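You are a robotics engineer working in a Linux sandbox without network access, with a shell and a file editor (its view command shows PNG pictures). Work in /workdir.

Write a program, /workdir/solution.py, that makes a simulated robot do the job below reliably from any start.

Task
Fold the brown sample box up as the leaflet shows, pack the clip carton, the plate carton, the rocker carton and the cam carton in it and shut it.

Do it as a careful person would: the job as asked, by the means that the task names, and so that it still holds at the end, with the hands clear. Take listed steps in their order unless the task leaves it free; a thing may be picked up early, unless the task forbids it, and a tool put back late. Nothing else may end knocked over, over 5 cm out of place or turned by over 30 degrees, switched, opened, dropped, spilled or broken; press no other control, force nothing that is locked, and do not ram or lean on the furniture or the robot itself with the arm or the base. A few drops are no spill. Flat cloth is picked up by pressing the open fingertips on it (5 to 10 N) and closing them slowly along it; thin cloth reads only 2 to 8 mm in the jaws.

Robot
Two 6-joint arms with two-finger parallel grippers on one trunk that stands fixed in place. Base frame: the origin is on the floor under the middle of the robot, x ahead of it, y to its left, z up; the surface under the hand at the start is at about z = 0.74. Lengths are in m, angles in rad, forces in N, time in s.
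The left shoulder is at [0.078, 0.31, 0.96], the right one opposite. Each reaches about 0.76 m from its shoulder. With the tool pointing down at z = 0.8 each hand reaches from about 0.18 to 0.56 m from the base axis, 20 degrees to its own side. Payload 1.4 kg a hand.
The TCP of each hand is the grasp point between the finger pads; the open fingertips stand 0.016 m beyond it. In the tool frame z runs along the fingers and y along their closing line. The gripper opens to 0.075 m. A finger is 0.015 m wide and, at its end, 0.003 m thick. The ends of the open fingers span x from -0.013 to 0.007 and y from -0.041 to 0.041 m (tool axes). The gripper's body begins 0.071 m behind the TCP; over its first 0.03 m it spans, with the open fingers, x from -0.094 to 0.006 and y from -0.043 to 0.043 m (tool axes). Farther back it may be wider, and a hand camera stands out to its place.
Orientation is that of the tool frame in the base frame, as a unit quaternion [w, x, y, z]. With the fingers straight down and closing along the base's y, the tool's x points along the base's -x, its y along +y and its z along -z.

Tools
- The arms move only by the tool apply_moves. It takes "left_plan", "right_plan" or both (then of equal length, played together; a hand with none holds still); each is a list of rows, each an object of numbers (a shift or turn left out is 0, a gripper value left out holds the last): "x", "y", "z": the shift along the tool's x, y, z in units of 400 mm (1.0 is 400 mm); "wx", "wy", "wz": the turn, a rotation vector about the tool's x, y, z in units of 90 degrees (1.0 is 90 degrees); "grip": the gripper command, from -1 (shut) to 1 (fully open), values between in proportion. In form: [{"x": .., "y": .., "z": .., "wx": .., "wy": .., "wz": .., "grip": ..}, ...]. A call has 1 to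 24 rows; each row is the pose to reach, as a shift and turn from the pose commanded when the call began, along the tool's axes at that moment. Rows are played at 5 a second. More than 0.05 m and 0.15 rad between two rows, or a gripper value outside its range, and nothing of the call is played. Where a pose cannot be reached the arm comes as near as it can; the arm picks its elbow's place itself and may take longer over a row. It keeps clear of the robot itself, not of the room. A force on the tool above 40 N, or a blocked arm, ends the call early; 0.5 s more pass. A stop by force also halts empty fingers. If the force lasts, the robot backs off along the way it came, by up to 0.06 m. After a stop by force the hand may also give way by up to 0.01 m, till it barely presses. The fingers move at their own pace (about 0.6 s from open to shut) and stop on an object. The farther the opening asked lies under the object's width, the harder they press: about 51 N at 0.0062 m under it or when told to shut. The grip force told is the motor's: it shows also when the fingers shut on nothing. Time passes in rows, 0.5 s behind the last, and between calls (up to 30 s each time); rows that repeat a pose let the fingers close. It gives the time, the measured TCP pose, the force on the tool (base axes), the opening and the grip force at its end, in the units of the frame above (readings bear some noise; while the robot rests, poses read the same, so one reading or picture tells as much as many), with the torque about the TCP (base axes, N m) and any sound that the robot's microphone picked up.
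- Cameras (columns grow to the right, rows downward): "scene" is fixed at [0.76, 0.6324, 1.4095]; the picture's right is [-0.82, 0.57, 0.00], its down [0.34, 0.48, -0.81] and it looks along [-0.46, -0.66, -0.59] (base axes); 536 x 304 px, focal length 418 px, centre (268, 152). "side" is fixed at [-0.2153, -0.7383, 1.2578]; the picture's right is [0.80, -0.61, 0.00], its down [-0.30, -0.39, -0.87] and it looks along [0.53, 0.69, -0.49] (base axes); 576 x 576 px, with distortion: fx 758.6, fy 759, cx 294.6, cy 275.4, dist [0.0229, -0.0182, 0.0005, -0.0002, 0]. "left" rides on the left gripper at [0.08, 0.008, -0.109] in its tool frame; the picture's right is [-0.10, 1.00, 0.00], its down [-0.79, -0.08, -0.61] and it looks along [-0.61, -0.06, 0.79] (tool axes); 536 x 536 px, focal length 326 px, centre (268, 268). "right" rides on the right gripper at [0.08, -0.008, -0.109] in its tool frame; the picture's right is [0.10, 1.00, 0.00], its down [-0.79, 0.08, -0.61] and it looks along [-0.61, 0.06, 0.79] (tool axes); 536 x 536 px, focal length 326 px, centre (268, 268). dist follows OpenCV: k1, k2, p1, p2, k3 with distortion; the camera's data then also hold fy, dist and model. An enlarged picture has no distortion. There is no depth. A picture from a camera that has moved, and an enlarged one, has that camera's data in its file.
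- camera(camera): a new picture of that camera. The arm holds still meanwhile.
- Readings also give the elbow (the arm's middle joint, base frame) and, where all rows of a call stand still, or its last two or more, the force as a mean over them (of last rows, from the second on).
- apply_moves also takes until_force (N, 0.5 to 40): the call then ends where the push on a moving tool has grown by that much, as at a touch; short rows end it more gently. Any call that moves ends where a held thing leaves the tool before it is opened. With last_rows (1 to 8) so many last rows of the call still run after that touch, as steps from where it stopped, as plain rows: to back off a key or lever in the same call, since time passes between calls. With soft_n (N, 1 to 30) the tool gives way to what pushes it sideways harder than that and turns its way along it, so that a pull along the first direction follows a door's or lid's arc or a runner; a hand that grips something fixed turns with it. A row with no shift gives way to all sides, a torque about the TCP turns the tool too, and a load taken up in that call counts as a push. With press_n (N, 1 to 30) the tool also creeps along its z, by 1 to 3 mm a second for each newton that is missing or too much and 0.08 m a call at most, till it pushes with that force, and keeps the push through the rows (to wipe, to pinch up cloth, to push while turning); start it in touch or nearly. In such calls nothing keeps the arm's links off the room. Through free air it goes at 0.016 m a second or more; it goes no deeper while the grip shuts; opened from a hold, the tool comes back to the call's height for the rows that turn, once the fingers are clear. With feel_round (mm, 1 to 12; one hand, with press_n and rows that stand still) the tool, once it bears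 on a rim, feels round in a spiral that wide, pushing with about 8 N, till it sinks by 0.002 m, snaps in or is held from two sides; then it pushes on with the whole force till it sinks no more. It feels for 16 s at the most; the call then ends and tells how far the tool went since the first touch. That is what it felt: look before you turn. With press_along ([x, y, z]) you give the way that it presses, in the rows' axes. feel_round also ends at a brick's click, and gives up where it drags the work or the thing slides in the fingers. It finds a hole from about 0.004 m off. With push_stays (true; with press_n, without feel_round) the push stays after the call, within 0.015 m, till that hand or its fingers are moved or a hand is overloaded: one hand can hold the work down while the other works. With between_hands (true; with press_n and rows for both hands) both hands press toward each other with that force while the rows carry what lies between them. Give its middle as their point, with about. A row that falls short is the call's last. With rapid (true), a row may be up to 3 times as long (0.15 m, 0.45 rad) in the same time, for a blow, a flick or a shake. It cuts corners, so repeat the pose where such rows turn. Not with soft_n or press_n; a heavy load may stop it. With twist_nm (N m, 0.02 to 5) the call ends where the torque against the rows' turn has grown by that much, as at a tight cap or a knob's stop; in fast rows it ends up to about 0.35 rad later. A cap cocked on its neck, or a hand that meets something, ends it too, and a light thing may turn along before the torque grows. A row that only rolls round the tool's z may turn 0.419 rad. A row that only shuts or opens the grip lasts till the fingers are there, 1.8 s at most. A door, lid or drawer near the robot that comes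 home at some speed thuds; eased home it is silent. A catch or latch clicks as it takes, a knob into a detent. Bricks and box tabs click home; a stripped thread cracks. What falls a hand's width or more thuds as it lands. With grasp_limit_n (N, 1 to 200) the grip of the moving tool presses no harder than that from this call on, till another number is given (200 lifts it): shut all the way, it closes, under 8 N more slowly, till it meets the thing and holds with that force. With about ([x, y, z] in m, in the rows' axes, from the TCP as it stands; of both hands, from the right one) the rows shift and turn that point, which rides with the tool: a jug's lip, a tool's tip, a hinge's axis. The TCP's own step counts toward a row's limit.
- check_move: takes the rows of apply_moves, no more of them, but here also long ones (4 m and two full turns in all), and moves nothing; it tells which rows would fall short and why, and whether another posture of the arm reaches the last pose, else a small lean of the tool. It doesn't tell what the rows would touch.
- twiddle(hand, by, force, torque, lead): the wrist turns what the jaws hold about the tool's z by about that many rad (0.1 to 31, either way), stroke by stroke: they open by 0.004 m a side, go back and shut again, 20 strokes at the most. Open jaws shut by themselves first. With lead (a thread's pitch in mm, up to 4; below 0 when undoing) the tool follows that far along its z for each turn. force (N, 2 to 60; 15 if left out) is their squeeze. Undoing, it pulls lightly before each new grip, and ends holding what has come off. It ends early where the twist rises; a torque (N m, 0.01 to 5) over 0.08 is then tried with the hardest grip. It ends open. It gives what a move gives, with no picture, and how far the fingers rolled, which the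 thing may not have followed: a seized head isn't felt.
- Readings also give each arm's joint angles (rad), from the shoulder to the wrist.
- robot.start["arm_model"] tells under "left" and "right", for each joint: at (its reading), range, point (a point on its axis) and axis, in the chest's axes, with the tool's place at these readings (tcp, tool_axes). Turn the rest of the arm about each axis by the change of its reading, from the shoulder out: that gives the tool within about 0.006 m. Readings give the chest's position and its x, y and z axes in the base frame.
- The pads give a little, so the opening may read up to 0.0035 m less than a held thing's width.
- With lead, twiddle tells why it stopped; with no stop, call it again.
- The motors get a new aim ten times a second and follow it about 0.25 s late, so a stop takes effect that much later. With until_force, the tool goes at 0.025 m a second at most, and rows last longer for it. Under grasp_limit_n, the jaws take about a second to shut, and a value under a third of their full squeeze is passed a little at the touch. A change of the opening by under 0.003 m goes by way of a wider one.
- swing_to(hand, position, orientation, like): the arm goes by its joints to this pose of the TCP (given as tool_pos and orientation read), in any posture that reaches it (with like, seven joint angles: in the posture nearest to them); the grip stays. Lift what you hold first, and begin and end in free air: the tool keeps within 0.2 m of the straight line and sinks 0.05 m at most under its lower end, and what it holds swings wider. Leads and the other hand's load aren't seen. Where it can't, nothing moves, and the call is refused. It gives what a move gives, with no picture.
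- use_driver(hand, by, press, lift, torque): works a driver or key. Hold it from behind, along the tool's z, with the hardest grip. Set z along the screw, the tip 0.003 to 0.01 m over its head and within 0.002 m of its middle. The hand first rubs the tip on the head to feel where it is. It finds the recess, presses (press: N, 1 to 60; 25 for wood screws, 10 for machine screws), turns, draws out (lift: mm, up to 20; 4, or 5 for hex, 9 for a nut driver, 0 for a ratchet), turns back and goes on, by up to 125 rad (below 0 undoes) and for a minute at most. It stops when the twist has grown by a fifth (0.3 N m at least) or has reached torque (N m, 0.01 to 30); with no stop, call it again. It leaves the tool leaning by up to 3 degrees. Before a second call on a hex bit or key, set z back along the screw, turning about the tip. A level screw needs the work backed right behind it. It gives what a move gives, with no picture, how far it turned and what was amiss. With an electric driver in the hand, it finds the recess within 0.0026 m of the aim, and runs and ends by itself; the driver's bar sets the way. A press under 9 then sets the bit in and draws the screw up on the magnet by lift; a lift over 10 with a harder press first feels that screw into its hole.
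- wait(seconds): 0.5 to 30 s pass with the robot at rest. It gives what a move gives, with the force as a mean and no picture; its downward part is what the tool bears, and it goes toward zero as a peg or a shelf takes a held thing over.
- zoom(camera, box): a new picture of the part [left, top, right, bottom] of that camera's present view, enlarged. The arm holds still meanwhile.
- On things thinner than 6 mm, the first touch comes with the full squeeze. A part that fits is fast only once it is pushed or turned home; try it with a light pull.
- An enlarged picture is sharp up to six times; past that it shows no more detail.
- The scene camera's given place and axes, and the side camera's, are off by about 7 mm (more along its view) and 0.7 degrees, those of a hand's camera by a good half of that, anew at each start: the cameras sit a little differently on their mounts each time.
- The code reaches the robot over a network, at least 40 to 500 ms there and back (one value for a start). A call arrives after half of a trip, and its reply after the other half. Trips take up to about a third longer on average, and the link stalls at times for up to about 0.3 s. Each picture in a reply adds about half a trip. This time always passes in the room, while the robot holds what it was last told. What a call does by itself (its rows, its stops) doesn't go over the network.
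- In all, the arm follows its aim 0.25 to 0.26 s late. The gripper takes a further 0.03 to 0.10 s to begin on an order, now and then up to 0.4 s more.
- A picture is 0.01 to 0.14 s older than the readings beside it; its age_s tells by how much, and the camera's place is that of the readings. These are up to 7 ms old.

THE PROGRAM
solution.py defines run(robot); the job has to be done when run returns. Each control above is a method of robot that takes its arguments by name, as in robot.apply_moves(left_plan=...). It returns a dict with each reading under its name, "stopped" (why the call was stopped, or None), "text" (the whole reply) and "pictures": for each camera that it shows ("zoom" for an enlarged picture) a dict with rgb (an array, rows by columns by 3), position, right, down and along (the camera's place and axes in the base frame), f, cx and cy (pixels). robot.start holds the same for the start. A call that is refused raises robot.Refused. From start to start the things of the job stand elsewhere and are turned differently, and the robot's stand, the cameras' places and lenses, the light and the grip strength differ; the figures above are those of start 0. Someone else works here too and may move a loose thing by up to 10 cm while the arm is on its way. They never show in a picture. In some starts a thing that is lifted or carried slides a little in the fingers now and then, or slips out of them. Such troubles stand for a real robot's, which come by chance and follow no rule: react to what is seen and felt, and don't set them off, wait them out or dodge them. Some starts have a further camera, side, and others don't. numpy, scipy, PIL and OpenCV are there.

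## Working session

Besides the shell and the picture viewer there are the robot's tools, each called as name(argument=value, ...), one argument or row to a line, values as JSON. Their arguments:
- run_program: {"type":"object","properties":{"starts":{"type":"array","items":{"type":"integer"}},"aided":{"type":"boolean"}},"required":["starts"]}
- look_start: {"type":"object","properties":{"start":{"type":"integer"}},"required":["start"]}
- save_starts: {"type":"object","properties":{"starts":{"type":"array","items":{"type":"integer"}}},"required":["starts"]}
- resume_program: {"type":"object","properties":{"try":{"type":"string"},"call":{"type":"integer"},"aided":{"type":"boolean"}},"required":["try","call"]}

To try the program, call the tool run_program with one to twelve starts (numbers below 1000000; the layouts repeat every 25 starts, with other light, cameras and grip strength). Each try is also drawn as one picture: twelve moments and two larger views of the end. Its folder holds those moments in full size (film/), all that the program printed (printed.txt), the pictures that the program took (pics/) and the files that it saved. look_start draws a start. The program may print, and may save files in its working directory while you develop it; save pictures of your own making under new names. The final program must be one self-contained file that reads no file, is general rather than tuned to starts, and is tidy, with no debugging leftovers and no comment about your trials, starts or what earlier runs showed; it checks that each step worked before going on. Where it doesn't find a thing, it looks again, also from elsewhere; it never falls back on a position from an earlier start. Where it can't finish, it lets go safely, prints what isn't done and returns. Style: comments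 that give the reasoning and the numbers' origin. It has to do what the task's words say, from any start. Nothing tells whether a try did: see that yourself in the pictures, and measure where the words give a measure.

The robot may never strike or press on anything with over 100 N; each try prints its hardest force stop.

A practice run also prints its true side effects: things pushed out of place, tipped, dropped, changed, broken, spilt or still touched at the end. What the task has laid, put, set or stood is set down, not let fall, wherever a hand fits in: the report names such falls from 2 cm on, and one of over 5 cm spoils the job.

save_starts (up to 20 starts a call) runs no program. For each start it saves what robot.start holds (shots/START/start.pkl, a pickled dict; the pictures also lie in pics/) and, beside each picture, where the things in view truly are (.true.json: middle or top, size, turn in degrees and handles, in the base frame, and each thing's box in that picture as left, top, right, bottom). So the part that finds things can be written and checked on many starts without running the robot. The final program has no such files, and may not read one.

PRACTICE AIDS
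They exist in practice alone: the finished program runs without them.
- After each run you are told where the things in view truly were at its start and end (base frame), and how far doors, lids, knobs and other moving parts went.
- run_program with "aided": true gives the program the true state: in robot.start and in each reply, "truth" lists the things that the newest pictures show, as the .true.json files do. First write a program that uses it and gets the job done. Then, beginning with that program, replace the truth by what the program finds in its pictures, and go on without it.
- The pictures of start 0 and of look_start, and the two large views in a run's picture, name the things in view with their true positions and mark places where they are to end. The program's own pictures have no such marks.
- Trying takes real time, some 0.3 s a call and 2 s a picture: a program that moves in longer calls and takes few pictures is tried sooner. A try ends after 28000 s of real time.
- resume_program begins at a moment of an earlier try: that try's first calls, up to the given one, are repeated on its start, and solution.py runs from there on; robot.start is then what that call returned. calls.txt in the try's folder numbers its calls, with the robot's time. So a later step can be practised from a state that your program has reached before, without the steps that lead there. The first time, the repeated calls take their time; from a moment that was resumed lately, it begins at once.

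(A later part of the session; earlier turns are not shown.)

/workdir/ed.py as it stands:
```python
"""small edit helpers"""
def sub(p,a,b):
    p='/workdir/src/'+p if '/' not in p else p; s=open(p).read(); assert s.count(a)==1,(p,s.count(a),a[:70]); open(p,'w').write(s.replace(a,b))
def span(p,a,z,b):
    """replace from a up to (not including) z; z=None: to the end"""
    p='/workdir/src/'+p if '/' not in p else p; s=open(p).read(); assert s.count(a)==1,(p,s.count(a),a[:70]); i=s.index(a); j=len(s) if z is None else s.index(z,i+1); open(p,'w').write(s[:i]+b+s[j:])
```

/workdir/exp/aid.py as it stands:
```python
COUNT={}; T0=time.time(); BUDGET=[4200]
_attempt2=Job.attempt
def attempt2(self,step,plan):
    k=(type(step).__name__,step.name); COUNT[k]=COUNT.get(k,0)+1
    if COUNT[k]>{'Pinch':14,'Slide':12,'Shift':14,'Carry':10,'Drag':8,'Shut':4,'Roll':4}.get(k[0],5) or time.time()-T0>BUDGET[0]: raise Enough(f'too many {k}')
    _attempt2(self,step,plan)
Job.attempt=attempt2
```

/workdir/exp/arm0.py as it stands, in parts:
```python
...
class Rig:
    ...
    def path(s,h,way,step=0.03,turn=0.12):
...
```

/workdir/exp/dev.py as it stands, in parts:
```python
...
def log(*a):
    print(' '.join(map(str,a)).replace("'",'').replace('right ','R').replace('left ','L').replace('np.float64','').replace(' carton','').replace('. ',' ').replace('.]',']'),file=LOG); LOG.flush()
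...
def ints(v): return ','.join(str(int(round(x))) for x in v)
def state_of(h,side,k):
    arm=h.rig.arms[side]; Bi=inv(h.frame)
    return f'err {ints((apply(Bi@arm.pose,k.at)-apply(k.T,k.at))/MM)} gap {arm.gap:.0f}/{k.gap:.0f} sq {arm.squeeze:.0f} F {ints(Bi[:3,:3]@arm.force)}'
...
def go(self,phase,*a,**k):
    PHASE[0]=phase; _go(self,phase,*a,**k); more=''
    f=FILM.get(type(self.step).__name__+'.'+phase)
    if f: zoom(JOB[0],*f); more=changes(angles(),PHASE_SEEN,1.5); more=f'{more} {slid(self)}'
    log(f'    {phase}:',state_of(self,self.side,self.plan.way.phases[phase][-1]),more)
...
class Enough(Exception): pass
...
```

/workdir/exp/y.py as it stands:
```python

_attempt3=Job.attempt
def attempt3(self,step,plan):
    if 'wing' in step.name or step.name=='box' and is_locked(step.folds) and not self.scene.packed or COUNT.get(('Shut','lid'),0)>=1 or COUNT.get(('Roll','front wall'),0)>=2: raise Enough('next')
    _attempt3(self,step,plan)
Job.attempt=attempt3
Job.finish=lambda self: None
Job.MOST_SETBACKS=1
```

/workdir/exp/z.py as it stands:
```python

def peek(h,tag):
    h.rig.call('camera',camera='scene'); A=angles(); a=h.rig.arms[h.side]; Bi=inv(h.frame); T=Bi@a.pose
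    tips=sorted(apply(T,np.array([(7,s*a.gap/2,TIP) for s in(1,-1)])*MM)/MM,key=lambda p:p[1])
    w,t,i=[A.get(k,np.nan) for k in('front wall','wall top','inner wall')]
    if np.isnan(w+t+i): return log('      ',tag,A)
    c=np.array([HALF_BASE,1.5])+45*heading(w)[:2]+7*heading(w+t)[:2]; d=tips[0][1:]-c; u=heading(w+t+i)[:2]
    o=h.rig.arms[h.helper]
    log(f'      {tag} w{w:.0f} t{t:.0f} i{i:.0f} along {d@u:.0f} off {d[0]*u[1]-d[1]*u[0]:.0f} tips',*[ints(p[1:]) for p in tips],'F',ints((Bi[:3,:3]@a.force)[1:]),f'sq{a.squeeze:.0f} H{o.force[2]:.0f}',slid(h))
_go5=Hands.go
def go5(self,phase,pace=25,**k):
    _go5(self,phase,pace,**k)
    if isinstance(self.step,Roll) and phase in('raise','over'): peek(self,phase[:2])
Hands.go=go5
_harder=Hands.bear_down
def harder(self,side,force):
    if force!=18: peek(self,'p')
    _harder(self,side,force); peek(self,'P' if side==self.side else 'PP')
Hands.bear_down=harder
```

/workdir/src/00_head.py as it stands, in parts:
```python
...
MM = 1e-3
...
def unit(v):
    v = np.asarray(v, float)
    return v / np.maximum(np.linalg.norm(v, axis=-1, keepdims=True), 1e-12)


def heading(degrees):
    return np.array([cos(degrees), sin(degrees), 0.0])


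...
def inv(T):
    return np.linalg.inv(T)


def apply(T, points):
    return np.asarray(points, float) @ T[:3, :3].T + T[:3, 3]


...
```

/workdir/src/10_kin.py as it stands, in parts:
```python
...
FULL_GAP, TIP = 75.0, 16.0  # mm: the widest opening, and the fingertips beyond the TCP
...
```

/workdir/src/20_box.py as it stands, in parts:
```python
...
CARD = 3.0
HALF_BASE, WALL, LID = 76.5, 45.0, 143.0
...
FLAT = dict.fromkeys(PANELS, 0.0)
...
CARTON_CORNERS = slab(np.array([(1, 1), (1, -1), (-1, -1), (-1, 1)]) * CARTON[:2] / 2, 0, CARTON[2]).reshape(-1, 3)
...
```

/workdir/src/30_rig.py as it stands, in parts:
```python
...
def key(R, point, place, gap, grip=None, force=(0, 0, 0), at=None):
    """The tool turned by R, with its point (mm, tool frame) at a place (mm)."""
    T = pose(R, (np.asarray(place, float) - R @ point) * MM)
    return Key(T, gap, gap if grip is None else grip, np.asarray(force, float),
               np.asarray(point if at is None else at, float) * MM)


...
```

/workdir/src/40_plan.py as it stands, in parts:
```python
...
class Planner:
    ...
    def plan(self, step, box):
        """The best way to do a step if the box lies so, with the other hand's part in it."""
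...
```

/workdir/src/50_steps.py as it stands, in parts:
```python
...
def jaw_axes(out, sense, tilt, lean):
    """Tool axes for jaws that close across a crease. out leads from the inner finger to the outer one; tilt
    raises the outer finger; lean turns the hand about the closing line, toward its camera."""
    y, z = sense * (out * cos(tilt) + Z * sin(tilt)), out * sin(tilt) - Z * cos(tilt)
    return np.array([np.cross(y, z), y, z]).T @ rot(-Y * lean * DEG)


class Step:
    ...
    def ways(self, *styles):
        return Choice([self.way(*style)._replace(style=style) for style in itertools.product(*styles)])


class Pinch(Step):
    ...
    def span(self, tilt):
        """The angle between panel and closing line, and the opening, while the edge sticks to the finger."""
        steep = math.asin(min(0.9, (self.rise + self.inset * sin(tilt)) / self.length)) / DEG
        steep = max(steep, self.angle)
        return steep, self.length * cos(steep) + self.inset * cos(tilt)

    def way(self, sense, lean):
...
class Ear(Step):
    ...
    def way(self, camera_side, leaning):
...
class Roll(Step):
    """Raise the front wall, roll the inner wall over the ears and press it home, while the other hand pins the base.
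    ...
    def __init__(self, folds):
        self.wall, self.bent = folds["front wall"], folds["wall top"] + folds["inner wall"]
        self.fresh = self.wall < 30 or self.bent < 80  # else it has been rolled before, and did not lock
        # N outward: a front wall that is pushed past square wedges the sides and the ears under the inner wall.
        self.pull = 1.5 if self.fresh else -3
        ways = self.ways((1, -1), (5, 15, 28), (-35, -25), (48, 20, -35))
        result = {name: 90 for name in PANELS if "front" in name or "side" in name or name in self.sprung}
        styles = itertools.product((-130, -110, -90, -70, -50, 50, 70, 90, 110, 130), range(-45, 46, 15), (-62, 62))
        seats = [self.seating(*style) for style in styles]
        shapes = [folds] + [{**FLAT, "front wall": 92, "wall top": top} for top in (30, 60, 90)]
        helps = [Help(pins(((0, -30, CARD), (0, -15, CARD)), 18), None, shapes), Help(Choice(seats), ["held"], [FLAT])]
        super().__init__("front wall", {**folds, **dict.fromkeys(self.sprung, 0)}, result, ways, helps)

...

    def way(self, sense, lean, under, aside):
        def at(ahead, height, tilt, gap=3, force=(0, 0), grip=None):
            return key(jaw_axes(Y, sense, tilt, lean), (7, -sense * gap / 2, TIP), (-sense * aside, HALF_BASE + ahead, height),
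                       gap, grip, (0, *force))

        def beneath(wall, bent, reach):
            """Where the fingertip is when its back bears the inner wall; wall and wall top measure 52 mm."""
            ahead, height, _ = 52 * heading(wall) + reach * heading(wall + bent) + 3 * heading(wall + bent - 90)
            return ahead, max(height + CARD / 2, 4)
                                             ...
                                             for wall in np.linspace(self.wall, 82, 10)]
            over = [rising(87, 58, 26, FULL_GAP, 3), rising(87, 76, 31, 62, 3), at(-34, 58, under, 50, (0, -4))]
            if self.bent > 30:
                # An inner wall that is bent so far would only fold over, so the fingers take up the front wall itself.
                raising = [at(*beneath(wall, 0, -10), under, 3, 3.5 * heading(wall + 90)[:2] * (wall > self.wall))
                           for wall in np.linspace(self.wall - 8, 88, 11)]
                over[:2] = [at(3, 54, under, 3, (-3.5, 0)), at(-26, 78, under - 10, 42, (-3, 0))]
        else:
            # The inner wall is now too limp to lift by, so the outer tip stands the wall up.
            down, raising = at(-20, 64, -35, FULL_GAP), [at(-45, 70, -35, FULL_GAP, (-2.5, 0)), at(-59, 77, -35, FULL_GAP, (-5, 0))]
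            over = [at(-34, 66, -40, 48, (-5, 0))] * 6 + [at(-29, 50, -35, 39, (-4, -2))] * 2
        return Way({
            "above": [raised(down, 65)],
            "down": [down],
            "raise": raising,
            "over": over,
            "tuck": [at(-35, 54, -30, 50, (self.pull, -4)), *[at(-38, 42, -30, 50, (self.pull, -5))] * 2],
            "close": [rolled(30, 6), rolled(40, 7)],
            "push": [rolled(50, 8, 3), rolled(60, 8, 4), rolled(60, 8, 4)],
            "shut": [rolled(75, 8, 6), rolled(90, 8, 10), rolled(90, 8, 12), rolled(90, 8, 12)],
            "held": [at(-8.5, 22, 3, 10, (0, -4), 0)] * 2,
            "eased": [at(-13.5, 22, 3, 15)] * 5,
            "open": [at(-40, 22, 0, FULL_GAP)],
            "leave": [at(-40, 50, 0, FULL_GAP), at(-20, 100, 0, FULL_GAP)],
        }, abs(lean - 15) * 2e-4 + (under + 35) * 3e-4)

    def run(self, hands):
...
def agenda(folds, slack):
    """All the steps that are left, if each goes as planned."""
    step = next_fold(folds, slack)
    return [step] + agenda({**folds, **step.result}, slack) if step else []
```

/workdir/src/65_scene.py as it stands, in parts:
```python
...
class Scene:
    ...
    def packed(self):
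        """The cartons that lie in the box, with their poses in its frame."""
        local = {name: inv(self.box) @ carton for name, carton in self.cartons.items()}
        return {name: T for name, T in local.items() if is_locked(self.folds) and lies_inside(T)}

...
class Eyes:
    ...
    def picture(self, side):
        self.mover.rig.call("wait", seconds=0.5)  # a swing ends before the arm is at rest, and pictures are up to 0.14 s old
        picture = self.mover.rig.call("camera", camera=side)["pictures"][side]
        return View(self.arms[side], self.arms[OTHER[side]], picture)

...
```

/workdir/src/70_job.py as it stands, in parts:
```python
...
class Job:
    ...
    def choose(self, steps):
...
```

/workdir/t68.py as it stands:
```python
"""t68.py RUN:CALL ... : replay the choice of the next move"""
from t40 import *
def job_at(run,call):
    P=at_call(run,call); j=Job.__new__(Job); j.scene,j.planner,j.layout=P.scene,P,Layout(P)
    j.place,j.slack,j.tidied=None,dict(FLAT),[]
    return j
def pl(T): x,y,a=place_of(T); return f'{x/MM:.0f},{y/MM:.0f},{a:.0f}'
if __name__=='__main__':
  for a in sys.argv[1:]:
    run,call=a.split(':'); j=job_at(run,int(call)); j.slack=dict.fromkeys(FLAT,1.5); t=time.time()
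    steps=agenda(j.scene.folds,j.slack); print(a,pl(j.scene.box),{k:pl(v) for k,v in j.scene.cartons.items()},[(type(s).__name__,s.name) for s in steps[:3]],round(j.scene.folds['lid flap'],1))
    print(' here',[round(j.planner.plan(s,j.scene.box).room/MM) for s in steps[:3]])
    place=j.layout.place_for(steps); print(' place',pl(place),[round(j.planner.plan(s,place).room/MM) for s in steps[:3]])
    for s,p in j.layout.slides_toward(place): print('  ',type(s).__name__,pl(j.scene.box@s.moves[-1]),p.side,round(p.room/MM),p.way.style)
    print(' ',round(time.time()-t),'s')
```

```bash
cd /workdir && cat > t83.py <<'E'
from t68 import *
j=job_at('081_start448',1029)
def tell(m): s,p=m; print(type(s).__name__,s.name,p.side,round(p.room/MM),p.way.style,pl(j.scene.box@(s.moves[-1] if s.name=='box' else getattr(s,'target',np.eye(4)))),getattr(s,'place',''),flush=True)
for n,c in j.scene.packed.items(): print(n,pl(c),(apply(c,CARTON_CORNERS)/MM).max(0),(apply(c,CARTON_CORNERS)/MM).min(0))
tell(j.choose(agenda(j.scene.folds,j.slack)))
j=job_at('081_start438',552); j.slack=dict.fromkeys(FLAT,3)
m=j.choose(agenda(j.scene.folds,j.slack)); tell(m)
for ph in('down','raise','over'):
    for k in m[1].way.phases[ph]: print(ph,apply(k.T,k.at)/MM,k.gap,k.force)
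E
python3 t83.py
```

```text
clip carton -26,-24,-1 [ 0.977 -2.85  20.   ] [-53.506 -45.474   0.   ]
plate carton 24,25,-3 [51.666 47.373 20.   ] [-4.577  2.448  0.   ]
rocker carton -35,31,0 [-7.633 52.06  20.   ] [-61.98    9.612   0.   ]
cam carton 42,-35,-6 [ 71.488 -10.956  20.   ] [ 13.403 -58.358   0.   ]
Nudge cam carton right 44 (1, 0) 385,-182,9 [ 76.5   -29.558   0.   ]
Roll front wall left 13 (1, 28, -35, 48) 404,-183,1 
down [-48.    173.579  14.059] 3 [0. 0. 0.]
raise [-48.    118.438   4.   ] 3 [0. 0. 0.]
raise [-48.    118.516   4.266] 3 [ 0.    -0.478  3.467]
raise [-48.    117.581  10.737] 3 [ 0.    -1.009  3.351]
raise [-48.    115.656  16.985] 3 [ 0.    -1.516  3.155]
raise [-48.    112.787  22.86 ] 3 [ 0.    -1.986  2.882]
raise [-48.    109.043  28.22 ] 3 [ 0.    -2.408  2.54 ]
raise [-48.    104.514  32.935] 3 [ 0.    -2.772  2.137]
raise [-48.     99.311  36.893] 3 [ 0.    -3.07   1.682]
raise [-48.     93.557  39.998] 3 [ 0.    -3.293  1.186]
raise [-48.     87.392  42.174] 3 [ 0.    -3.437  0.662]
raise [-48.     80.964  43.37 ] 3 [ 0.    -3.498  0.122]
over [-48.   79.5  54. ] 3 [ 0.  -3.5  0. ]
over [-48.   50.5  78. ] 42 [ 0. -3.  0.]
over [-48.   42.5  58. ] 50 [ 0.  0. -4.]
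```

resume_program(
  try="081_start438",
  call=483,
  aided=true,
)

```text
start 438: the program ran to its end; ended at 1188 s after 92 calls; force stops 0; side effects: none; picture: runs/082_start438/film.png
truly, at the start (base frame, m): brown sample box middle [0.391, -0.2, 0.741], turned -177.0 degrees; clip carton middle [0.417, 0.218, 0.75], turned -76.0 degrees; brown sample box inside top [0.391, -0.201, 0.743], turned -177.0 degrees; plate carton middle [0.458, 0.067, 0.75], turned 16.0 degrees; rocker carton middle [0.572, 0.124, 0.75], turned -51.0 degrees; cam carton middle [0.33, 0.174, 0.75], turned -157.0 degrees; brown sample box right front ear middle [0.286, -0.104, 0.741], turned to -0.0 degrees (shut 90.0, open 0.0); brown sample box right side middle [0.292, -0.205, 0.741], turned to 0.0 degrees (shut 90.0, open 0.0); brown sample box front wall middle [0.385, -0.101, 0.741], turned to -0.0 degrees (shut 90.0, open 0.0); brown sample box wall top middle [0.384, -0.075, 0.741], turned to 0.0 degrees (shut 90.0, open 0.0); brown sample box inner wall middle [0.382, -0.049, 0.741], turned to 0.0 degrees (shut 90.0, open 0.0); brown sample box right back ear middle [0.298, -0.304, 0.741], turned to 0.0 degrees (shut 90.0, open 0.0); cap nut middle [0.365, 0.35, 0.748], turned -90.0 degrees; brown sample box left front ear middle [0.484, -0.092, 0.741], turned to -0.0 degrees (shut 90.0, open 0.0); brown sample box back wall middle [0.397, -0.299, 0.741], turned to -0.0 degrees (shut 90.0, open 0.0); brown sample box left side middle [0.49, -0.194, 0.741], turned to 0.0 degrees (shut 90.0, open 0.0)
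truly, at the end (base frame, m): brown sample box middle [0.396, -0.189, 0.741], turned -179.0 degrees; clip carton middle [0.417, 0.218, 0.75], turned -76.0 degrees; brown sample box inside top [0.396, -0.191, 0.743], turned -179.0 degrees; plate carton middle [0.493, 0.175, 0.75], turned 1.0 degrees; rocker carton middle [0.572, 0.124, 0.75], turned -51.0 degrees; cam carton middle [0.33, 0.174, 0.75], turned -157.0 degrees; brown sample box right back ear middle [0.346, -0.262, 0.764], turned to 93.9 degrees (shut 90.0, open 0.0); brown sample box right side middle [0.32, -0.191, 0.764], turned to 89.3 degrees (shut 90.0, open 0.0); brown sample box wall top middle [0.395, -0.116, 0.787], turned to 89.1 degrees (shut 90.0, open 0.0); brown sample box back wall middle [0.398, -0.289, 0.741], turned to 0.0 degrees (shut 90.0, open 0.0); brown sample box right front ear middle [0.347, -0.117, 0.764], turned to 89.6 degrees (shut 90.0, open 0.0); brown sample box left back ear middle [0.449, -0.26, 0.764], turned to 93.3 degrees (shut 90.0, open 0.0); brown sample box inner wall middle [0.395, -0.12, 0.764], turned to 90.0 degrees (shut 90.0, open 0.0); brown sample box front wall middle [0.395, -0.113, 0.764], turned to 89.3 degrees (shut 90.0, open 0.0); brown sample box left side middle [0.473, -0.188, 0.764], turned to 89.3 degrees (shut 90.0, open 0.0); brown sample box right lid wing middle [0.311, -0.387, 0.742], turned to 0.3 degrees (shut 90.0, open 0.0)
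truly, parts that move: brown sample box right front ear turns from 90 (shut) to 0 (open) degrees: -0 at the start, -0 to 161.2 on the way, 89.6 at the end; brown sample box right side turns from 90 (shut) to 0 (open) degrees: 0 at the start, 0 to 114.2 on the way, 89.3 at the end; brown sample box front wall turns from 90 (shut) to 0 (open) degrees: -0 at the start, -0.2 to 91.7 on the way, 89.3 at the end; brown sample box wall top turns from 90 (shut) to 0 (open) degrees: 0 at the start, -0.3 to 90 on the way, 89.1 at the end; brown sample box inner wall turns from 90 (shut) to 0 (open) degrees: 0 at the start, -0.4 to 113.3 on the way, 90 at the end; brown sample box right back ear turns from 90 (shut) to 0 (open) degrees: 0 at the start, 0 to 172 on the way, 93.9 at the end; brown sample box left front ear turns from 90 (shut) to 0 (open) degrees: -0 at the start, -0 to 172 on the way, 89.6 at the end; brown sample box back wall turns from 90 (shut) to 0 (open) degrees: -0 at the start, -0.4 to 3.4 on the way, 0 at the end
```

```bash
cd /workdir; d=$(ls -d runs/* | tail -1); echo $d; cut -c1-200 $d/log.txt | head -70
```

```text
runs/082_start438
box 407,-181,1 {clip: 425,223,99, plate: 496,173,2, rocker: 577,121,-50, cam: 332,173,22}
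#486 Pinch inner wall r45 cam 180 lean 0>-180 x0 | 
    near: err 1,0,4 gap 75/75 sq 0 F 0,0,0 
    press: err 0,1,-6 gap 75/75 sq 0 F 1,0,20 
    grip: err 1,-1,-5 gap 70/70 sq 10 F -3,1,19 
    lift: err 2,0,-6 gap 56/63 sq 4 F -2,2,21 
    open: err 2,8,-2 gap 74/75 sq 0 F 0,1,8 
    leave: err 1,-2,3 gap 75/75 sq 0 F -5,-2,0 
    look 2: [0.0, 0.0] [0.8 0.5 0.1] [(13, (1.0))]
  => 406,-196,1 {} 
#503 Pinch inner wall r44 cam 180 lean 0>-180 x0 | 
    near: err 1,1,3 gap 75/75 sq 0 F 0,0,0 
    press: err 1,0,-6 gap 75/75 sq 0 F -2,-1,19 
    grip: err 1,-1,-5 gap 69/70 sq 11 F 1,3,19 
    lift: err 3,1,-6 gap 54/63 sq 3 F 0,3,20 
    open: err 3,8,-2 gap 74/75 sq 0 F -1,3,6 
    leave: err 1,-1,2 gap 75/75 sq 0 F 1,0,0 
    look 2: [0.0, 0.0] [0.4 0.8 0.1] [(15, (0.8))]
  => 403,-212,1 {} 
#519 Shift box r43 cam 90 lean 10>-0 x83 | to 400,-180,0
    down: err 1,1,3 gap 32/32 sq 0 F 1,0,1 
    grip: err -1,0,1 gap 2/3 sq 24 F -1,0,1 
    leave: err -2,-1,-4 gap 32/32 sq 0 F -1,-1,-1 
    look 2: [0.0, 0.0] [0.4 0.5 0 ] []
  => 400,-185,1 {} 
#535 Roll front wall l12 cam -163 lean 44>133 x-49 | cam -137 lean 32>-60 x6 cam 90 lean 18>-33 x66 
    down: err 2,0,4 gap 4/3 sq 0 F 0,0,1 
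    raise: err 4,-4,11 gap 73/75 sq 0 F 0,4,2 
      ra w70 t43 i9 along 35 off 6 tips 74,83 133,40 F 4,2 sq0 H16 
    over: err 3,1,5 gap 50/50 sq 1 F 0,1,5 
      ov w92 t45 i26 along 29 off 3 tips 43,63 84,34 F 1,5 sq1 H17 
    tuck: err 5,5,4 gap 50/50 sq 1 F -2,4,8 {Rfront ear: 97, Rside: 84, inner wall: 46, wall top: 55, front wall: 91, Lfront ear: 98, Lside: 84} 
    close: err -2,13,-16 gap 38/37 sq 1 F 0,1,2 {Rfront ear: 90, Rside: 89, inner wall: 67, wall top: 89, front wall: 88, Lfront ear: 90, Lside: 89} 
    push: err -4,5,-12 gap 24/27 sq 7 F 1,-2,5 
    shut: err -4,2,-3 gap 14/12 sq 55 F -4,8,8 {back wall: 2, inner wall: 111, wall top: 69, front wall: 91} 
    held: err -3,-3,-11 gap 9/10 sq 22 F 2,-5,2 
    held: err -3,-3,-11 gap 9/10 sq 12 F 0,0,0 
  NOTE heard: click, click
    eased: err 0,0,-2 gap 14/15 sq 0 F 0,2,0 
    open: err 0,1,-4 gap 75/75 sq 0 F 1,-2,0 
    leave: err 0,-2,-2 gap 75/75 sq 0 F 1,-3,-2 
    look 2: [0.0, 0.0] [0.4 0.5 0.1] [(91, (0.6)), (90, (0.0)), (90, (0.0))]
  => 396,-193,1 {front wall: 91, wall top: 90, inner wall: 90, Lside: 91, Lfront ear: 90, Rside: 89, Rfront ear: 90} 
GAVE UP next
end 1187s real 196s calls 575
```

```bash
cd /workdir && cat >> exp/y.py <<'E'
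_init3=Job.__init__
def init3(self,robot):
    _init3(self,robot); self.slack['inner wall']=9
Job.__init__=init3
E
./mk.sh src/*.py exp/dev.py exp/aid.py exp/state.py exp/x.py exp/z.py exp/y.py
```

```text
(no output)
```

resume_program(
  try="081_start438",
  call=483,
  aided=true,
)

```text
start 438: the program ran to its end; ended at 1082 s after 50 calls; force stops 1, the hardest at 40 N; side effects: none; picture: runs/083_start438/film.png
truly, at the start (base frame, m): brown sample box middle [0.391, -0.2, 0.741], turned -177.0 degrees; clip carton middle [0.417, 0.218, 0.75], turned -76.0 degrees; brown sample box inside top [0.391, -0.201, 0.743], turned -177.0 degrees; plate carton middle [0.458, 0.067, 0.75], turned 16.0 degrees; rocker carton middle [0.572, 0.124, 0.75], turned -51.0 degrees; cam carton middle [0.33, 0.174, 0.75], turned -157.0 degrees; brown sample box right front ear middle [0.286, -0.104, 0.741], turned to -0.0 degrees (shut 90.0, open 0.0); brown sample box right side middle [0.292, -0.205, 0.741], turned to 0.0 degrees (shut 90.0, open 0.0); brown sample box front wall middle [0.385, -0.101, 0.741], turned to -0.0 degrees (shut 90.0, open 0.0); brown sample box wall top middle [0.384, -0.075, 0.741], turned to 0.0 degrees (shut 90.0, open 0.0); brown sample box inner wall middle [0.382, -0.049, 0.741], turned to 0.0 degrees (shut 90.0, open 0.0); brown sample box right back ear middle [0.298, -0.304, 0.741], turned to 0.0 degrees (shut 90.0, open 0.0); cap nut middle [0.365, 0.35, 0.748], turned -90.0 degrees; brown sample box left front ear middle [0.484, -0.092, 0.741], turned to -0.0 degrees (shut 90.0, open 0.0); brown sample box back wall middle [0.397, -0.299, 0.741], turned to -0.0 degrees (shut 90.0, open 0.0);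 brown sample box left side middle [0.49, -0.194, 0.741], turned to 0.0 degrees (shut 90.0, open 0.0)
truly, at the end (base frame, m): brown sample box middle [0.408, -0.181, 0.741], turned -179.0 degrees; clip carton middle [0.417, 0.218, 0.75], turned -76.0 degrees; brown sample box inside top [0.408, -0.182, 0.743], turned -179.0 degrees; plate carton middle [0.493, 0.175, 0.75], turned 1.0 degrees; rocker carton middle [0.572, 0.124, 0.75], turned -51.0 degrees; cam carton middle [0.33, 0.174, 0.75], turned -157.0 degrees; brown sample box right back ear middle [0.353, -0.253, 0.768], turned to 94.3 degrees (shut 90.0, open 0.0); brown sample box right side middle [0.327, -0.183, 0.764], turned to 78.9 degrees (shut 90.0, open 0.0); brown sample box back wall middle [0.41, -0.28, 0.741], turned to 0.0 degrees (shut 90.0, open 0.0); brown sample box right front ear middle [0.351, -0.098, 0.769], turned to 68.0 degrees (shut 90.0, open 0.0); brown sample box left back ear middle [0.465, -0.251, 0.768], turned to 93.7 degrees (shut 90.0, open 0.0); brown sample box right lid wing middle [0.323, -0.379, 0.742], turned to 0.3 degrees (shut 90.0, open 0.0); brown sample box left side middle [0.488, -0.179, 0.764], turned to 78.8 degrees (shut 90.0, open 0.0); brown sample box lid middle [0.412, -0.374, 0.742], turned to -0.0 degrees (shut 90.0, open 0.0); brown sample box left front ear middle [0.459, -0.108, 0.769], turned to 93.1 degrees (shut 90.0, open 0.0); brown sample box front wall middle [0.405, -0.082, 0.744], turned to 7.2 degrees (shut 90.0, open 0.0)
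truly, parts that move: brown sample box right front ear turns from 90 (shut) to 0 (open) degrees: -0 at the start, -0 to 85.1 on the way, 68 at the end; brown sample box right side turns from 90 (shut) to 0 (open) degrees: 0 at the start, 0 to 79 on the way, 78.9 at the end; brown sample box front wall turns from 90 (shut) to 0 (open) degrees: -0 at the start, -0 to 11.9 on the way, 7.2 at the end; brown sample box wall top turns from 90 (shut) to 0 (open) degrees: 0 at the start, 0 to 61.8 on the way, 45.5 at the end; brown sample box inner wall turns from 90 (shut) to 0 (open) degrees: 0 at the start, 0 to 5.5 on the way, 3.5 at the end; brown sample box right back ear turns from 90 (shut) to 0 (open) degrees: 0 at the start, 0 to 94.3 on the way, 94.3 at the end; brown sample box left front ear turns from 90 (shut) to 0 (open) degrees: -0 at the start, -0 to 93.4 on the way, 93.1 at the end; brown sample box back wall turns from 90 (shut) to 0 (open) degrees: -0 at the start, -0 to 0.1 on the way, 0 at the end
Setback at the front wall: stopped in row 3 (left hand): the force on the tool passed its limit at 40 N (the readings are from after the stop); the commanded pose is now the measured one
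Setback at the front wall: the fingers did not get to their place (over)
```

```bash
cd /workdir; d=$(ls -d runs/* | tail -1); echo $d; cut -c1-200 $d/log.txt | head -70
```

```text
runs/083_start438
box 407,-181,1 {clip: 425,223,99, plate: 496,173,2, rocker: 577,121,-50, cam: 332,173,22}
#486 Roll front wall l12 cam -163 lean 44>133 x-49 | cam -137 lean 32>-60 x6 cam 90 lean 18>-33 x66 
  NOTE stopped in row 3 (Lhand): the force on the tool passed its limit at 40 N (the readings are from after the stop); the commanded pose is now the measured one
  SETBACK down stopped in row 3 (Lhand): the force on the tool passed its limit at 40 N (the readings
    look 2: [0.0, 0.0] [0.4 0.5 0.1] [(0, (1.1)), (10, (5.2)), (5, (5.5))]
  => 407,-182,1 {wall top: 10, inner wall: 5} 
#507 Roll front wall l12 cam -167 lean 37>142 x-49 | cam -137 lean 32>-60 x6 cam 90 lean 18>-33 x66 
    down: err 1,0,2 gap 4/3 sq 0 F -1,1,1 
    raise: err 1,-5,8 gap 75/75 sq 0 F -1,4,0 
      ra w12 t50 i6 along 40 off -72 tips 72,81 139,47 F 4,0 sq0 H15 
    over: err -4,36,-28 gap 50/50 sq 1 F -1,3,1 
      ov w8 t62 i4 along 2 off -48 tips 78,30 126,15 F 3,1 sq1 H18 
  SETBACK over the fingers did not get to their place (over)
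    look 2: [0.0, 0.0] [0.4 0.5 0.1] [(7, (0.7)), (43, (4.7)), (6, (5.0))]
  => 408,-184,1 {front wall: 7, wall top: 43, Rfront ear: 68} 
GAVE UP next
end 1081s real 81s calls 533
```

```bash
cd /workdir && sed -n '/^class Rig/,$p' src/30_rig.py; sed -n 1,62p exp/dev.py | cut -c1-240
```

```text
class Rig:
    """The robot's calls. Rows count from the commanded pose, so that pose is kept track of here."""

    def __init__(self, robot):
        self.robot = robot
        self.arms = {side: Arm(side, robot.start) for side in SIDES}
        self.clicks = 0

    def call(self, name, **arguments):
        try:
            reply = getattr(self.robot, name)(**arguments)
        except self.robot.Refused as refusal:
            raise Setback(f"{name} was refused: {refusal}") from None
        for arm in self.arms.values():
            arm.read(reply)
        self.clicks += sum(line.count("click") for line in reply["text"].splitlines() if line.startswith("heard"))
        return reply

    def check(self, reply, patient=False):
        """Give up after a stop, unless card has only slid between the jaws. Any stop takes the push off both hands."""
        if reply["stopped"]:
            for arm in self.arms.values():
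                arm.command, arm.grip = arm.reading, min(arm.grip, arm.gap)
            if not (patient and "left the tool" in reply["text"]):
                raise Setback(reply["stopped"])

    def swing(self, side, q):
        """Go through free air by the joints. The pose is absolute, which also rights the tracked command."""
        arm, T = self.arms[side], chain(side, q)[2]
        x, y, z, w = Rotation.from_matrix(T[:3, :3]).as_quat().tolist()
        try:
            reply = self.call("swing_to", hand=side, position=T[:3, 3].tolist(), orientation=[w, x, y, z],
                              like=np.insert(q * arm.signs + arm.zeros, 2, 0).tolist())
        except Setback:
            self.play({side: [(T, arm.grip) for T in chain(side, np.linspace(arm.q, q, 12)[1:])[2]]}, 30)
        else:
            arm.command = T
            self.check(reply)

    def play(self, targets, pace, **options):
        """Take one hand or both through commanded poses with their openings, at most pace mm a row."""
        def rows_needed(A, a, B, b):
            distance, angle = apart(A, B)
            return math.ceil(max(distance / MM / pace, angle / 0.12, abs(b - a) / pace / 2, 1) - 0.001)

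        def row(arm, T, grip):
            D = inv(arm.command) @ T
            numbers = np.r_[D[:3, 3] / 0.4, rotvec(D[:3, :3]) / (90 * DEG), np.clip(2 * grip / FULL_GAP - 1, -1, 1)]
            return dict(zip(("x", "y", "z", "wx", "wy", "wz", "grip"), numbers.tolist()))

        def paced(moments):
            for before, after in zip(moments, moments[1:]):
                legs = [(*a, *b) for a, b in zip(before, after)]
                n = max(rows_needed(*leg) for leg in legs)
                yield from ([(blend(A, B, i / n), a + (b - a) * i / n) for A, a, B, b in legs] for i in range(1, n + 1))

        arms, ahead, stops = [self.arms[side] for side in targets], list(zip(*targets.values())), 0
        pushing = {side: [(arm.command, arm.grip)] for side, arm in self.arms.items()
                   if side not in targets and apart(arm.command, arm.reading)[0] > 0.02}
        while ahead:
            now = [(arm.command, arm.grip) for arm in arms]
            ahead = list(paced([now, *ahead]))
            plans = {arm.side + "_plan": [row(arm, *aim) for aim in track] for arm, track in zip(arms, zip(*ahead[:24]))}
            reply = self.call("apply_moves", **plans, **options)
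            # A call whose reply names a row has ended before that row.
            played = min(map(int, re.findall(r"\brow (\d+)", reply["text"])), default=25) - 1
            for arm, aim in zip(arms, [now, *ahead[:played]][-1]):
                arm.command, arm.grip = aim
            stops += bool(reply["stopped"])
            self.check(reply, stops < 4)
            if reply["stopped"] and pushing:
                self.play(pushing, 6)
            if "short by" in reply["text"]:
                # A command that is cut short by a little only takes a little off the push.
                if max(apart(arm.command, T)[0] for arm, (T, _) in zip(arms, ahead[-1])) < 0.02:
                    return
                raise Setback("a hand fell short")
            del ahead[:played]

    def go(self, frame, keys, pace=25, **options):
        """Take each hand that is named through its keys."""
        targets = {side: [(chain(side, self.arms[side].aim(frame, k))[2], k.grip) for k in own] for side, own in keys.items()}
        self.play(targets, pace, **options)

    def set_grip(self, side, grip):
        arm = self.arms[side]
        if abs(arm.grip - grip) > 3:
            self.play({side: [(arm.command, grip)]}, 40)


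import pickle,time,traceback
TXT=open('texts.txt','w'); LOG=open('log.txt','w'); PK=open('shots.pkl','wb')
np.set_printoptions(precision=3,suppress=True,linewidth=200)
def log(*a):
    print(' '.join(map(str,a)).replace("'",'').replace('right ','R').replace('left ','L').replace('np.float64','').replace(' carton','').replace('. ',' ').replace('.]',']'),file=LOG); LOG.flush()
TRUTH={}; NOW=[0]; CALLS=[0]; TAG=['']; JOB=[]
_call=Rig.call
def take(r):
    NOW[0]=r.get('time',NOW[0])
    for t in r.get('truth',[]): TRUTH[t['name'].replace('brown sample box','').strip()]=dict(t,t=NOW[0])
def dump(**d): pickle.dump(d,PK); PK.flush()
def state(): s=JOB[0].scene; return dict(box=s.box,folds=dict(s.folds),cartons=dict(s.cartons))
def call(self,name,**a):
    try: r=_call(self,name,**a)
    except Setback as e: log('  REFUSED',e,a.get('hand'),*[x.q.round(2) for x in self.arms.values()],np.round(a.get('like',0),2)); raise
    CALLS[0]+=1; take(r)
    print(CALLS[0],name,r['text'],file=TXT,flush=True)
    for l in r['text'].split('\n'):
        if not l.startswith(('left_','right_','time','chest','taken','left joints','right joints','stops so')) and 'times; it has' not in l: log('  NOTE',l[:160])
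    if r.get('pictures') and a['camera'] in SIDES:
        dump(kind='shot',cam=a['camera'],pic=r['pictures'][a['camera']],read={h:(x.q,x.gap) for h,x in self.arms.items()},truth=dict(TRUTH),t=NOW[0],tag=TAG[0],call=CALLS[0],**state())
    return r
Rig.call=call
def angles(age=0): return {k:v['now'] for k,v in TRUTH.items() if 'now' in v and v['t']>=NOW[0]-age}
def true_box():
    b=TRUTH['']; return on_table(*b['centre'][:2],b['yaw']-180)
SEEN={}
def changes(A,SEEN=SEEN,tol=2.5):
    d={k:round(v) for k,v in A.items() if abs(v-SEEN.get(k,0))>tol}; SEEN.update(d); return d
FIXED={}
def zoom(job,cam,at=(0,0,30),size=0.35):
    rig=job.mover.rig
    if cam not in FIXED: FIXED[cam]=rig.call('camera',camera=cam)['pictures'][cam]
    c=FIXED[cam]; p=apply(job.scene.box,np.array(at)*MM)
    d=np.array([c['right'],c['down'],c['along']])@(p-c['position']); u,v=c['cx']+c['f']*d[0]/d[2],c['cy']+c['f']*d[1]/d[2]
    H,W=c['rgb'].shape[:2]; b=min(H/2,c['f']*size/2/d[2]); a=b*W/H
    u=np.clip(u,a,W-a); v=np.clip(v,b,H-b)
    rig.call('zoom',camera=cam,box=[int(u-a),int(v-b),int(u+a),int(v+b)])
FILM={}; PHASE=['']
def ints(v): return ','.join(str(int(round(x))) for x in v)
def state_of(h,side,k):
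    arm=h.rig.arms[side]; Bi=inv(h.frame)
    return f'err {ints((apply(Bi@arm.pose,k.at)-apply(k.T,k.at))/MM)} gap {arm.gap:.0f}/{k.gap:.0f} sq {arm.squeeze:.0f} F {ints(Bi[:3,:3]@arm.force)}'
def slid(h):
    if '' not in TRUTH or TRUTH['']['t']<NOW[0]: return ''
    d=place_of(inv(h.frame)@GAUGE[0]@true_box())*(1e3,1e3,1); return 'box '+ints(d) if abs(d).max()>2.5 else ''
_go=Hands.go
def go(self,phase,*a,**k):
    PHASE[0]=phase; _go(self,phase,*a,**k); more=''
    f=FILM.get(type(self.step).__name__+'.'+phase)
    if f: zoom(JOB[0],*f); more=changes(angles(),PHASE_SEEN,1.5); more=f'{more} {slid(self)}'
    log(f'    {phase}:',state_of(self,self.side,self.plan.way.phases[phase][-1]),more)
Hands.go=go; PHASE_SEEN={}
def describe(w):
    R=list(w.phases.values())[1][0].T; return f'cam {bearing(R[:,0]):.0f} lean {math.acos(-R[2,2]*.99999)/DEG:.0f}>{bearing(-R[:,2]):.0f} x{R[0,3]/MM:.0f}'
def pl(T): return ints(place_of(T)*(1000,1000,1))
_attempt=Job.attempt; _perform=Hands.perform
def perform(self):
    PHASE[0]='approach'
    try: r=_perform(self)
    except Setback as e: log('  SETBACK',PHASE[0],str(e)[:90]); raise
    if not r: log('  REPLAN')
```

```bash
cd /workdir && cat > exp/w.py <<'E'

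def probe(self,h):
    sense,lean,under,aside=h.plan.way.style
    def at(ahead, height, tilt, gap=3):
        return key(jaw_axes(Y, sense, tilt, lean), (7, -sense * gap / 2, TIP), (-sense * aside, HALF_BASE + ahead, height), gap)
    def to(pace,*a):
        k=at(*a)
        try: h.rig.go(h.frame,{h.side:[k,k]},pace)
        except Setback as e: log('   STOP',str(e)[:40])
        log('   ',a,ints(apply(inv(h.frame)@h.rig.arms[h.side].pose,k.at)/MM),state_of(h,h.side,k))
    log('q',h.rig.arms[h.side].q)
    for tilt in(-35,-44):
        to(25,135,40,tilt)
        for z in(20,14,10,7,4,1,-2,-5): to(4,135,z,tilt)
        to(10,135,20,tilt); to(4,135,4,tilt)
        for y in(128,121,114,107): to(10,y,4,tilt)
        h.eyes.picture(h.side)
        to(10,115,40,tilt)
    raise Enough('probed')
Roll.run=probe
E
./mk.sh src/*.py exp/dev.py exp/aid.py exp/state.py exp/x.py exp/z.py exp/y.py exp/w.py
```

```text
(no output)
```

resume_program(
  try="081_start438",
  call=483,
  aided=true,
)

```text
start 438: the program ran to its end; ended at 1065 s after 46 calls; force stops 1, the hardest at 40 N; side effects: sample box is still touched; picture: runs/084_start438/film.png
truly, at the start (base frame, m): brown sample box middle [0.391, -0.2, 0.741], turned -177.0 degrees; clip carton middle [0.417, 0.218, 0.75], turned -76.0 degrees; brown sample box inside top [0.391, -0.201, 0.743], turned -177.0 degrees; plate carton middle [0.458, 0.067, 0.75], turned 16.0 degrees; rocker carton middle [0.572, 0.124, 0.75], turned -51.0 degrees; cam carton middle [0.33, 0.174, 0.75], turned -157.0 degrees; brown sample box right front ear middle [0.286, -0.104, 0.741], turned to -0.0 degrees (shut 90.0, open 0.0); brown sample box right side middle [0.292, -0.205, 0.741],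 turned to 0.0 degrees (shut 90.0, open 0.0); brown sample box front wall middle [0.385, -0.101, 0.741], turned to -0.0 degrees (shut 90.0, open 0.0); brown sample box wall top middle [0.384, -0.075, 0.741], turned to 0.0 degrees (shut 90.0, open 0.0); brown sample box inner wall middle [0.382, -0.049, 0.741], turned to 0.0 degrees (shut 90.0, open 0.0); brown sample box right back ear middle [0.298, -0.304, 0.741], turned to 0.0 degrees (shut 90.0, open 0.0); cap nut middle [0.365, 0.35, 0.748], turned -90.0 degrees; brown sample box left front ear middle [0.484, -0.092, 0.741], turned to -0.0 degrees (shut 90.0, open 0.0); brown sample box back wall middle [0.397, -0.299, 0.741], turned to -0.0 degrees (shut 90.0, open 0.0); brown sample box left side middle [0.49, -0.194, 0.741], turned to 0.0 degrees (shut 90.0, open 0.0)
truly, at the end (base frame, m): brown sample box middle [0.406, -0.179, 0.741], turned -179.0 degrees; clip carton middle [0.417, 0.218, 0.75], turned -76.0 degrees; brown sample box inside top [0.406, -0.181, 0.743], turned -179.0 degrees; plate carton middle [0.493, 0.175, 0.75], turned 1.0 degrees; rocker carton middle [0.572, 0.124, 0.75], turned -51.0 degrees; cam carton middle [0.33, 0.174, 0.75], turned -157.0 degrees; brown sample box left back ear middle [0.464, -0.249, 0.768], turned to 93.7 degrees (shut 90.0, open 0.0); brown sample box inner wall middle [0.403, -0.029, 0.749], turned to 1.3 degrees (shut 90.0, open 0.0); brown sample box left side middle [0.487, -0.177, 0.764], turned to 78.8 degrees (shut 90.0, open 0.0); brown sample box right back ear middle [0.352, -0.252, 0.768], turned to 94.2 degrees (shut 90.0, open 0.0); brown sample box back wall middle [0.409, -0.278, 0.742], turned to 0.0 degrees (shut 90.0, open 0.0); brown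 sample box right side middle [0.326, -0.181, 0.764], turned to 78.8 degrees (shut 90.0, open 0.0); brown sample box wall top middle [0.404, -0.054, 0.742], turned to 14.0 degrees (shut 90.0, open 0.0); brown sample box left front ear middle [0.458, -0.106, 0.769], turned to 93.1 degrees (shut 90.0, open 0.0); brown sample box right front ear middle [0.352, -0.105, 0.769], turned to 85.0 degrees (shut 90.0, open 0.0); brown sample box front wall middle [0.404, -0.08, 0.741], turned to -0.0 degrees (shut 90.0, open 0.0)
truly, parts that move: brown sample box right front ear turns from 90 (shut) to 0 (open) degrees: -0 at the start, -0 to 85.1 on the way, 85 at the end; brown sample box right side turns from 90 (shut) to 0 (open) degrees: 0 at the start, 0 to 78.9 on the way, 78.8 at the end; brown sample box front wall turns from 90 (shut) to 0 (open) degrees: -0 at the start, -0 to -0 on the way, -0 at the end; brown sample box wall top turns from 90 (shut) to 0 (open) degrees: 0 at the start, 0 to 14 on the way, 14 at the end; brown sample box inner wall turns from 90 (shut) to 0 (open) degrees: 0 at the start, 0 to 1.3 on the way, 1.3 at the end; brown sample box right back ear turns from 90 (shut) to 0 (open) degrees: 0 at the start, 0 to 94.3 on the way, 94.2 at the end; brown sample box left front ear turns from 90 (shut) to 0 (open) degrees: -0 at the start, -0 to 93.4 on the way, 93.1 at the end; brown sample box back wall turns from 90 (shut) to 0 (open) degrees: -0 at the start, -0 to 0.1 on the way, 0 at the end
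```

```bash
cd /workdir; d=$(ls -d runs/* | tail -1); echo $d; cut -c1-200 $d/log.txt | head -70
```

```text
runs/084_start438
box 407,-181,1 {clip: 425,223,99, plate: 496,173,2, rocker: 577,121,-50, cam: 332,173,22}
#486 Roll front wall l12 cam -163 lean 44>133 x-49 | cam -137 lean 32>-60 x6 cam 90 lean 18>-33 x66 
q [-0.656  0.333  2.361 -0.347  0.101 -0.888]
    (135, 40, -35) -47,210,42 err 1,-1,2 gap 4/3 sq 0 F -1,-2,2
    (135, 20, -35) -49,210,21 err -1,-2,1 gap 4/3 sq 0 F 0,1,2
    (135, 14, -35) -48,211,15 err 0,0,1 gap 4/3 sq 0 F 0,0,2
    (135, 10, -35) -48,211,12 err 0,-1,2 gap 4/3 sq 0 F -1,-1,0
    (135, 7, -35) -49,211,8 err -1,0,1 gap 4/3 sq 0 F -1,0,1
    (135, 4, -35) -48,211,7 err 0,0,3 gap 4/3 sq 0 F -1,2,3
    (135, 1, -35) -49,211,6 err -1,-1,5 gap 4/3 sq 0 F -2,2,5
    (135, -2, -35) -49,210,6 err -1,-1,8 gap 4/3 sq 0 F -4,4,10
    (135, -5, -35) -49,210,6 err -1,-2,11 gap 4/3 sq 0 F -4,6,12
    (135, 20, -35) -49,210,19 err -1,-2,-1 gap 4/3 sq 0 F 0,-1,-2
    (135, 4, -35) -49,212,6 err -1,0,2 gap 4/3 sq 0 F -1,1,3
    (128, 4, -35) -50,210,6 err -2,6,2 gap 4/3 sq 0 F -3,8,7
    (121, 4, -35) -50,209,6 err -2,12,2 gap 4/3 sq 1 F -6,11,12
  NOTE stopped in row 2 (Lhand): the force on the tool passed its limit at 40 N (the readings are from after the stop); the commanded pose is now the measured one
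   STOP stopped in row 2 (Lhand): the force 
    (114, 4, -35) -48,197,7 err 0,7,3 gap 4/3 sq 0 F -1,-1,-1
    (107, 4, -35) -48,194,6 err 0,11,2 gap 4/3 sq 0 F -4,12,13
    (115, 40, -35) -47,194,36 err 1,3,-4 gap 4/3 sq 0 F 0,0,-1
    (135, 40, -44) -48,212,40 err 0,0,0 gap 4/3 sq 0 F 1,-1,2
    (135, 20, -44) -49,214,19 err -1,2,-1 gap 4/3 sq 0 F -1,0,1
    (135, 14, -44) -49,214,13 err -1,2,-1 gap 4/3 sq 0 F 1,0,0
    (135, 10, -44) -50,213,9 err -2,1,-1 gap 4/3 sq 0 F -1,1,0
    (135, 7, -44) -49,213,7 err -1,2,0 gap 4/3 sq 0 F 0,1,3
    (135, 4, -44) -49,212,7 err -1,0,3 gap 4/3 sq 0 F -1,3,4
    (135, 1, -44) -48,211,7 err 0,0,6 gap 4/3 sq 0 F -4,4,6
    (135, -2, -44) -47,211,6 err 1,-1,8 gap 4/3 sq 0 F -1,4,7
    (135, -5, -44) -46,210,7 err 2,-1,12 gap 4/3 sq 0 F -3,5,8
    (135, 20, -44) -48,213,18 err 0,2,-2 gap 4/3 sq 0 F 1,1,0
    (135, 4, -44) -49,213,7 err -1,2,3 gap 4/3 sq 0 F -1,2,3
    (128, 4, -44) -47,211,7 err 1,7,3 gap 4/3 sq 0 F -1,3,2
    (121, 4, -44) -47,204,7 err 1,7,3 gap 4/3 sq 0 F -3,6,6
    (114, 4, -44) -46,196,7 err 2,5,3 gap 4/3 sq 0 F -3,5,5
    (107, 4, -44) -49,185,8 err -1,1,4 gap 4/3 sq 0 F -2,2,3
    (115, 40, -44) -48,191,36 err 0,0,-4 gap 4/3 sq 0 F 1,-2,-1
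GAVE UP probed
end 1065s real 79s calls 529
```

```bash
cd /workdir && cat > e_tmp.py <<'E'
from ed import *
sub('src/50_steps.py','''        ways = self.ways((1, -1), (5, 15, 28), (-35, -25), (48, 20, -35))
''','''        ways = self.ways((1, -1), (5, 15, 28), (48, 20, -35))
''')
span('src/50_steps.py','''    def way(self, sense, lean, under, aside):''','''        else:
            # The inner wall is now too limp''','''    def way(self, sense, lean, aside):
        def at(ahead, height, tilt, gap=3, force=(0, 0), grip=None):
            return key(jaw_axes(Y, sense, tilt, lean), (7, -sense * gap / 2, TIP), (-sense * aside, HALF_BASE + ahead, height),
                       gap, grip, (0, *force))

        def beneath(wall, bent, reach):
            """Place and tilt of the fingertip whose back bears the inner wall; wall and wall top measure 52 mm.

            It starts out tilted by 44 degrees, since steeper fingers lock on the table when they are pushed along it.
            """
            ahead, height, _ = 52 * heading(wall) + reach * heading(wall + bent) + 3 * heading(wall + bent - 90)
            return ahead, max(height + CARD / 2, 6), np.interp(wall, (25, 55), (-44, -35))

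        def rising(wall, bent, reach, gap, push=2.5):
            """The inner wall gives by 18 degrees under the push; the fingertip trails, so it aims well inside the edge."""
            ahead, height, tilt = beneath(wall, max(bent, self.bent + min(18, wall - self.wall)), reach)
            return at(ahead, height, tilt, gap, push * unit((-height, ahead)))

        if self.fresh:
            start = beneath(self.wall - 12, self.bent, 32)
            down = at(max(beneath(self.wall, self.bent, WALL)[0] + 14, start[0]), *start[1:])
            # The jaws open wide early, so that the outer tip comes at the front wall from outside and not from above.
            raising = [at(*start)] + [rising(wall, 0, 21, np.interp(wall, (25, 65), (3, FULL_GAP)))
                                      for wall in np.linspace(self.wall, 82, 10)]
            over = [rising(87, 58, 26, FULL_GAP, 3), rising(87, 76, 31, 62, 3), at(-34, 58, -35, 50, (0, -4))]
            if self.bent > 30:
                # An inner wall that is bent so far would only fold over, so the fingers take up the front wall itself.
                raising = [at(*beneath(wall, 0, -10), 3, 3.5 * heading(wall + 90)[:2] * (wall > self.wall))
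                           for wall in np.linspace(self.wall - 8, 88, 11)]
                over[:2] = [at(3, 54, -35, 3, (-3.5, 0)), at(-26, 78, -44, 42, (-3, 0))]
''')
sub('src/50_steps.py','''        }, abs(lean - 15) * 2e-4 + (under + 35) * 3e-4)
''','''        }, abs(lean - 15) * 2e-4)
''')
E
python3 e_tmp.py; cat t68.py | head -20; cat > t84.py <<'E'
from t68 import *
for d in sorted(glob.glob('runs/08[01]*')+glob.glob('runs/078*')):
    run=os.path.basename(d)
    L=[l for l in open(d+'/log.txt') if ' Roll ' in l and l[0]=='#']
    if not L: continue
    call=int(L[0].split()[0][1:]); j=job_at(run,call); s=Roll(j.scene.folds); p=j.planner.plan(s,j.scene.box)
    print(run,L[0].split()[4],pl(j.scene.box),p.side,round(p.room/MM),p.way and p.way.style,flush=True)
E
python3 t84.py
```

```text
"""t68.py RUN:CALL ... : replay the choice of the next move"""
from t40 import *
def job_at(run,call):
    P=at_call(run,call); j=Job.__new__(Job); j.scene,j.planner,j.layout=P.scene,P,Layout(P)
    j.place,j.slack,j.tidied=None,dict(FLAT),[]
    return j
def pl(T): x,y,a=place_of(T); return f'{x/MM:.0f},{y/MM:.0f},{a:.0f}'
if __name__=='__main__':
  for a in sys.argv[1:]:
    run,call=a.split(':'); j=job_at(run,int(call)); j.slack=dict.fromkeys(FLAT,1.5); t=time.time()
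    steps=agenda(j.scene.folds,j.slack); print(a,pl(j.scene.box),{k:pl(v) for k,v in j.scene.cartons.items()},[(type(s).__name__,s.name) for s in steps[:3]],round(j.scene.folds['lid flap'],1))
    print(' here',[round(j.planner.plan(s,j.scene.box).room/MM) for s in steps[:3]])
    place=j.layout.place_for(steps); print(' place',pl(place),[round(j.planner.plan(s,place).room/MM) for s in steps[:3]])
    for s,p in j.layout.slides_toward(place): print('  ',type(s).__name__,pl(j.scene.box@s.moves[-1]),p.side,round(p.room/MM),p.way.style)
    print(' ',round(time.time()-t),'s')Traceback (most recent call last):
  File "/workdir/t84.py", line 6, in <module>
    call=int(L[0].split()[0][1:]); j=job_at(run,call); s=Roll(j.scene.folds); p=j.planner.plan(s,j.scene.box)
                                                         ~~~~^^^^^^^^^^^^^^^
  File "/workdir/src/50_steps.py", line 190, in __init__
    ways = self.ways((1, -1), (5, 15, 28), (48, 20, -35))
  File "/workdir/src/50_steps.py", line 27, in ways
    return Choice([self.way(*style)._replace(style=style) for style in itertools.product(*styles)])
                   ~~~~~~~~^^^^^^^^
  File "/workdir/src/50_steps.py", line 246, in way
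    "close": [rolled(30, 6), rolled(40, 7)],
              ^^^^^^
NameError: name 'rolled' is not defined. Did you mean: 'folded'?
```

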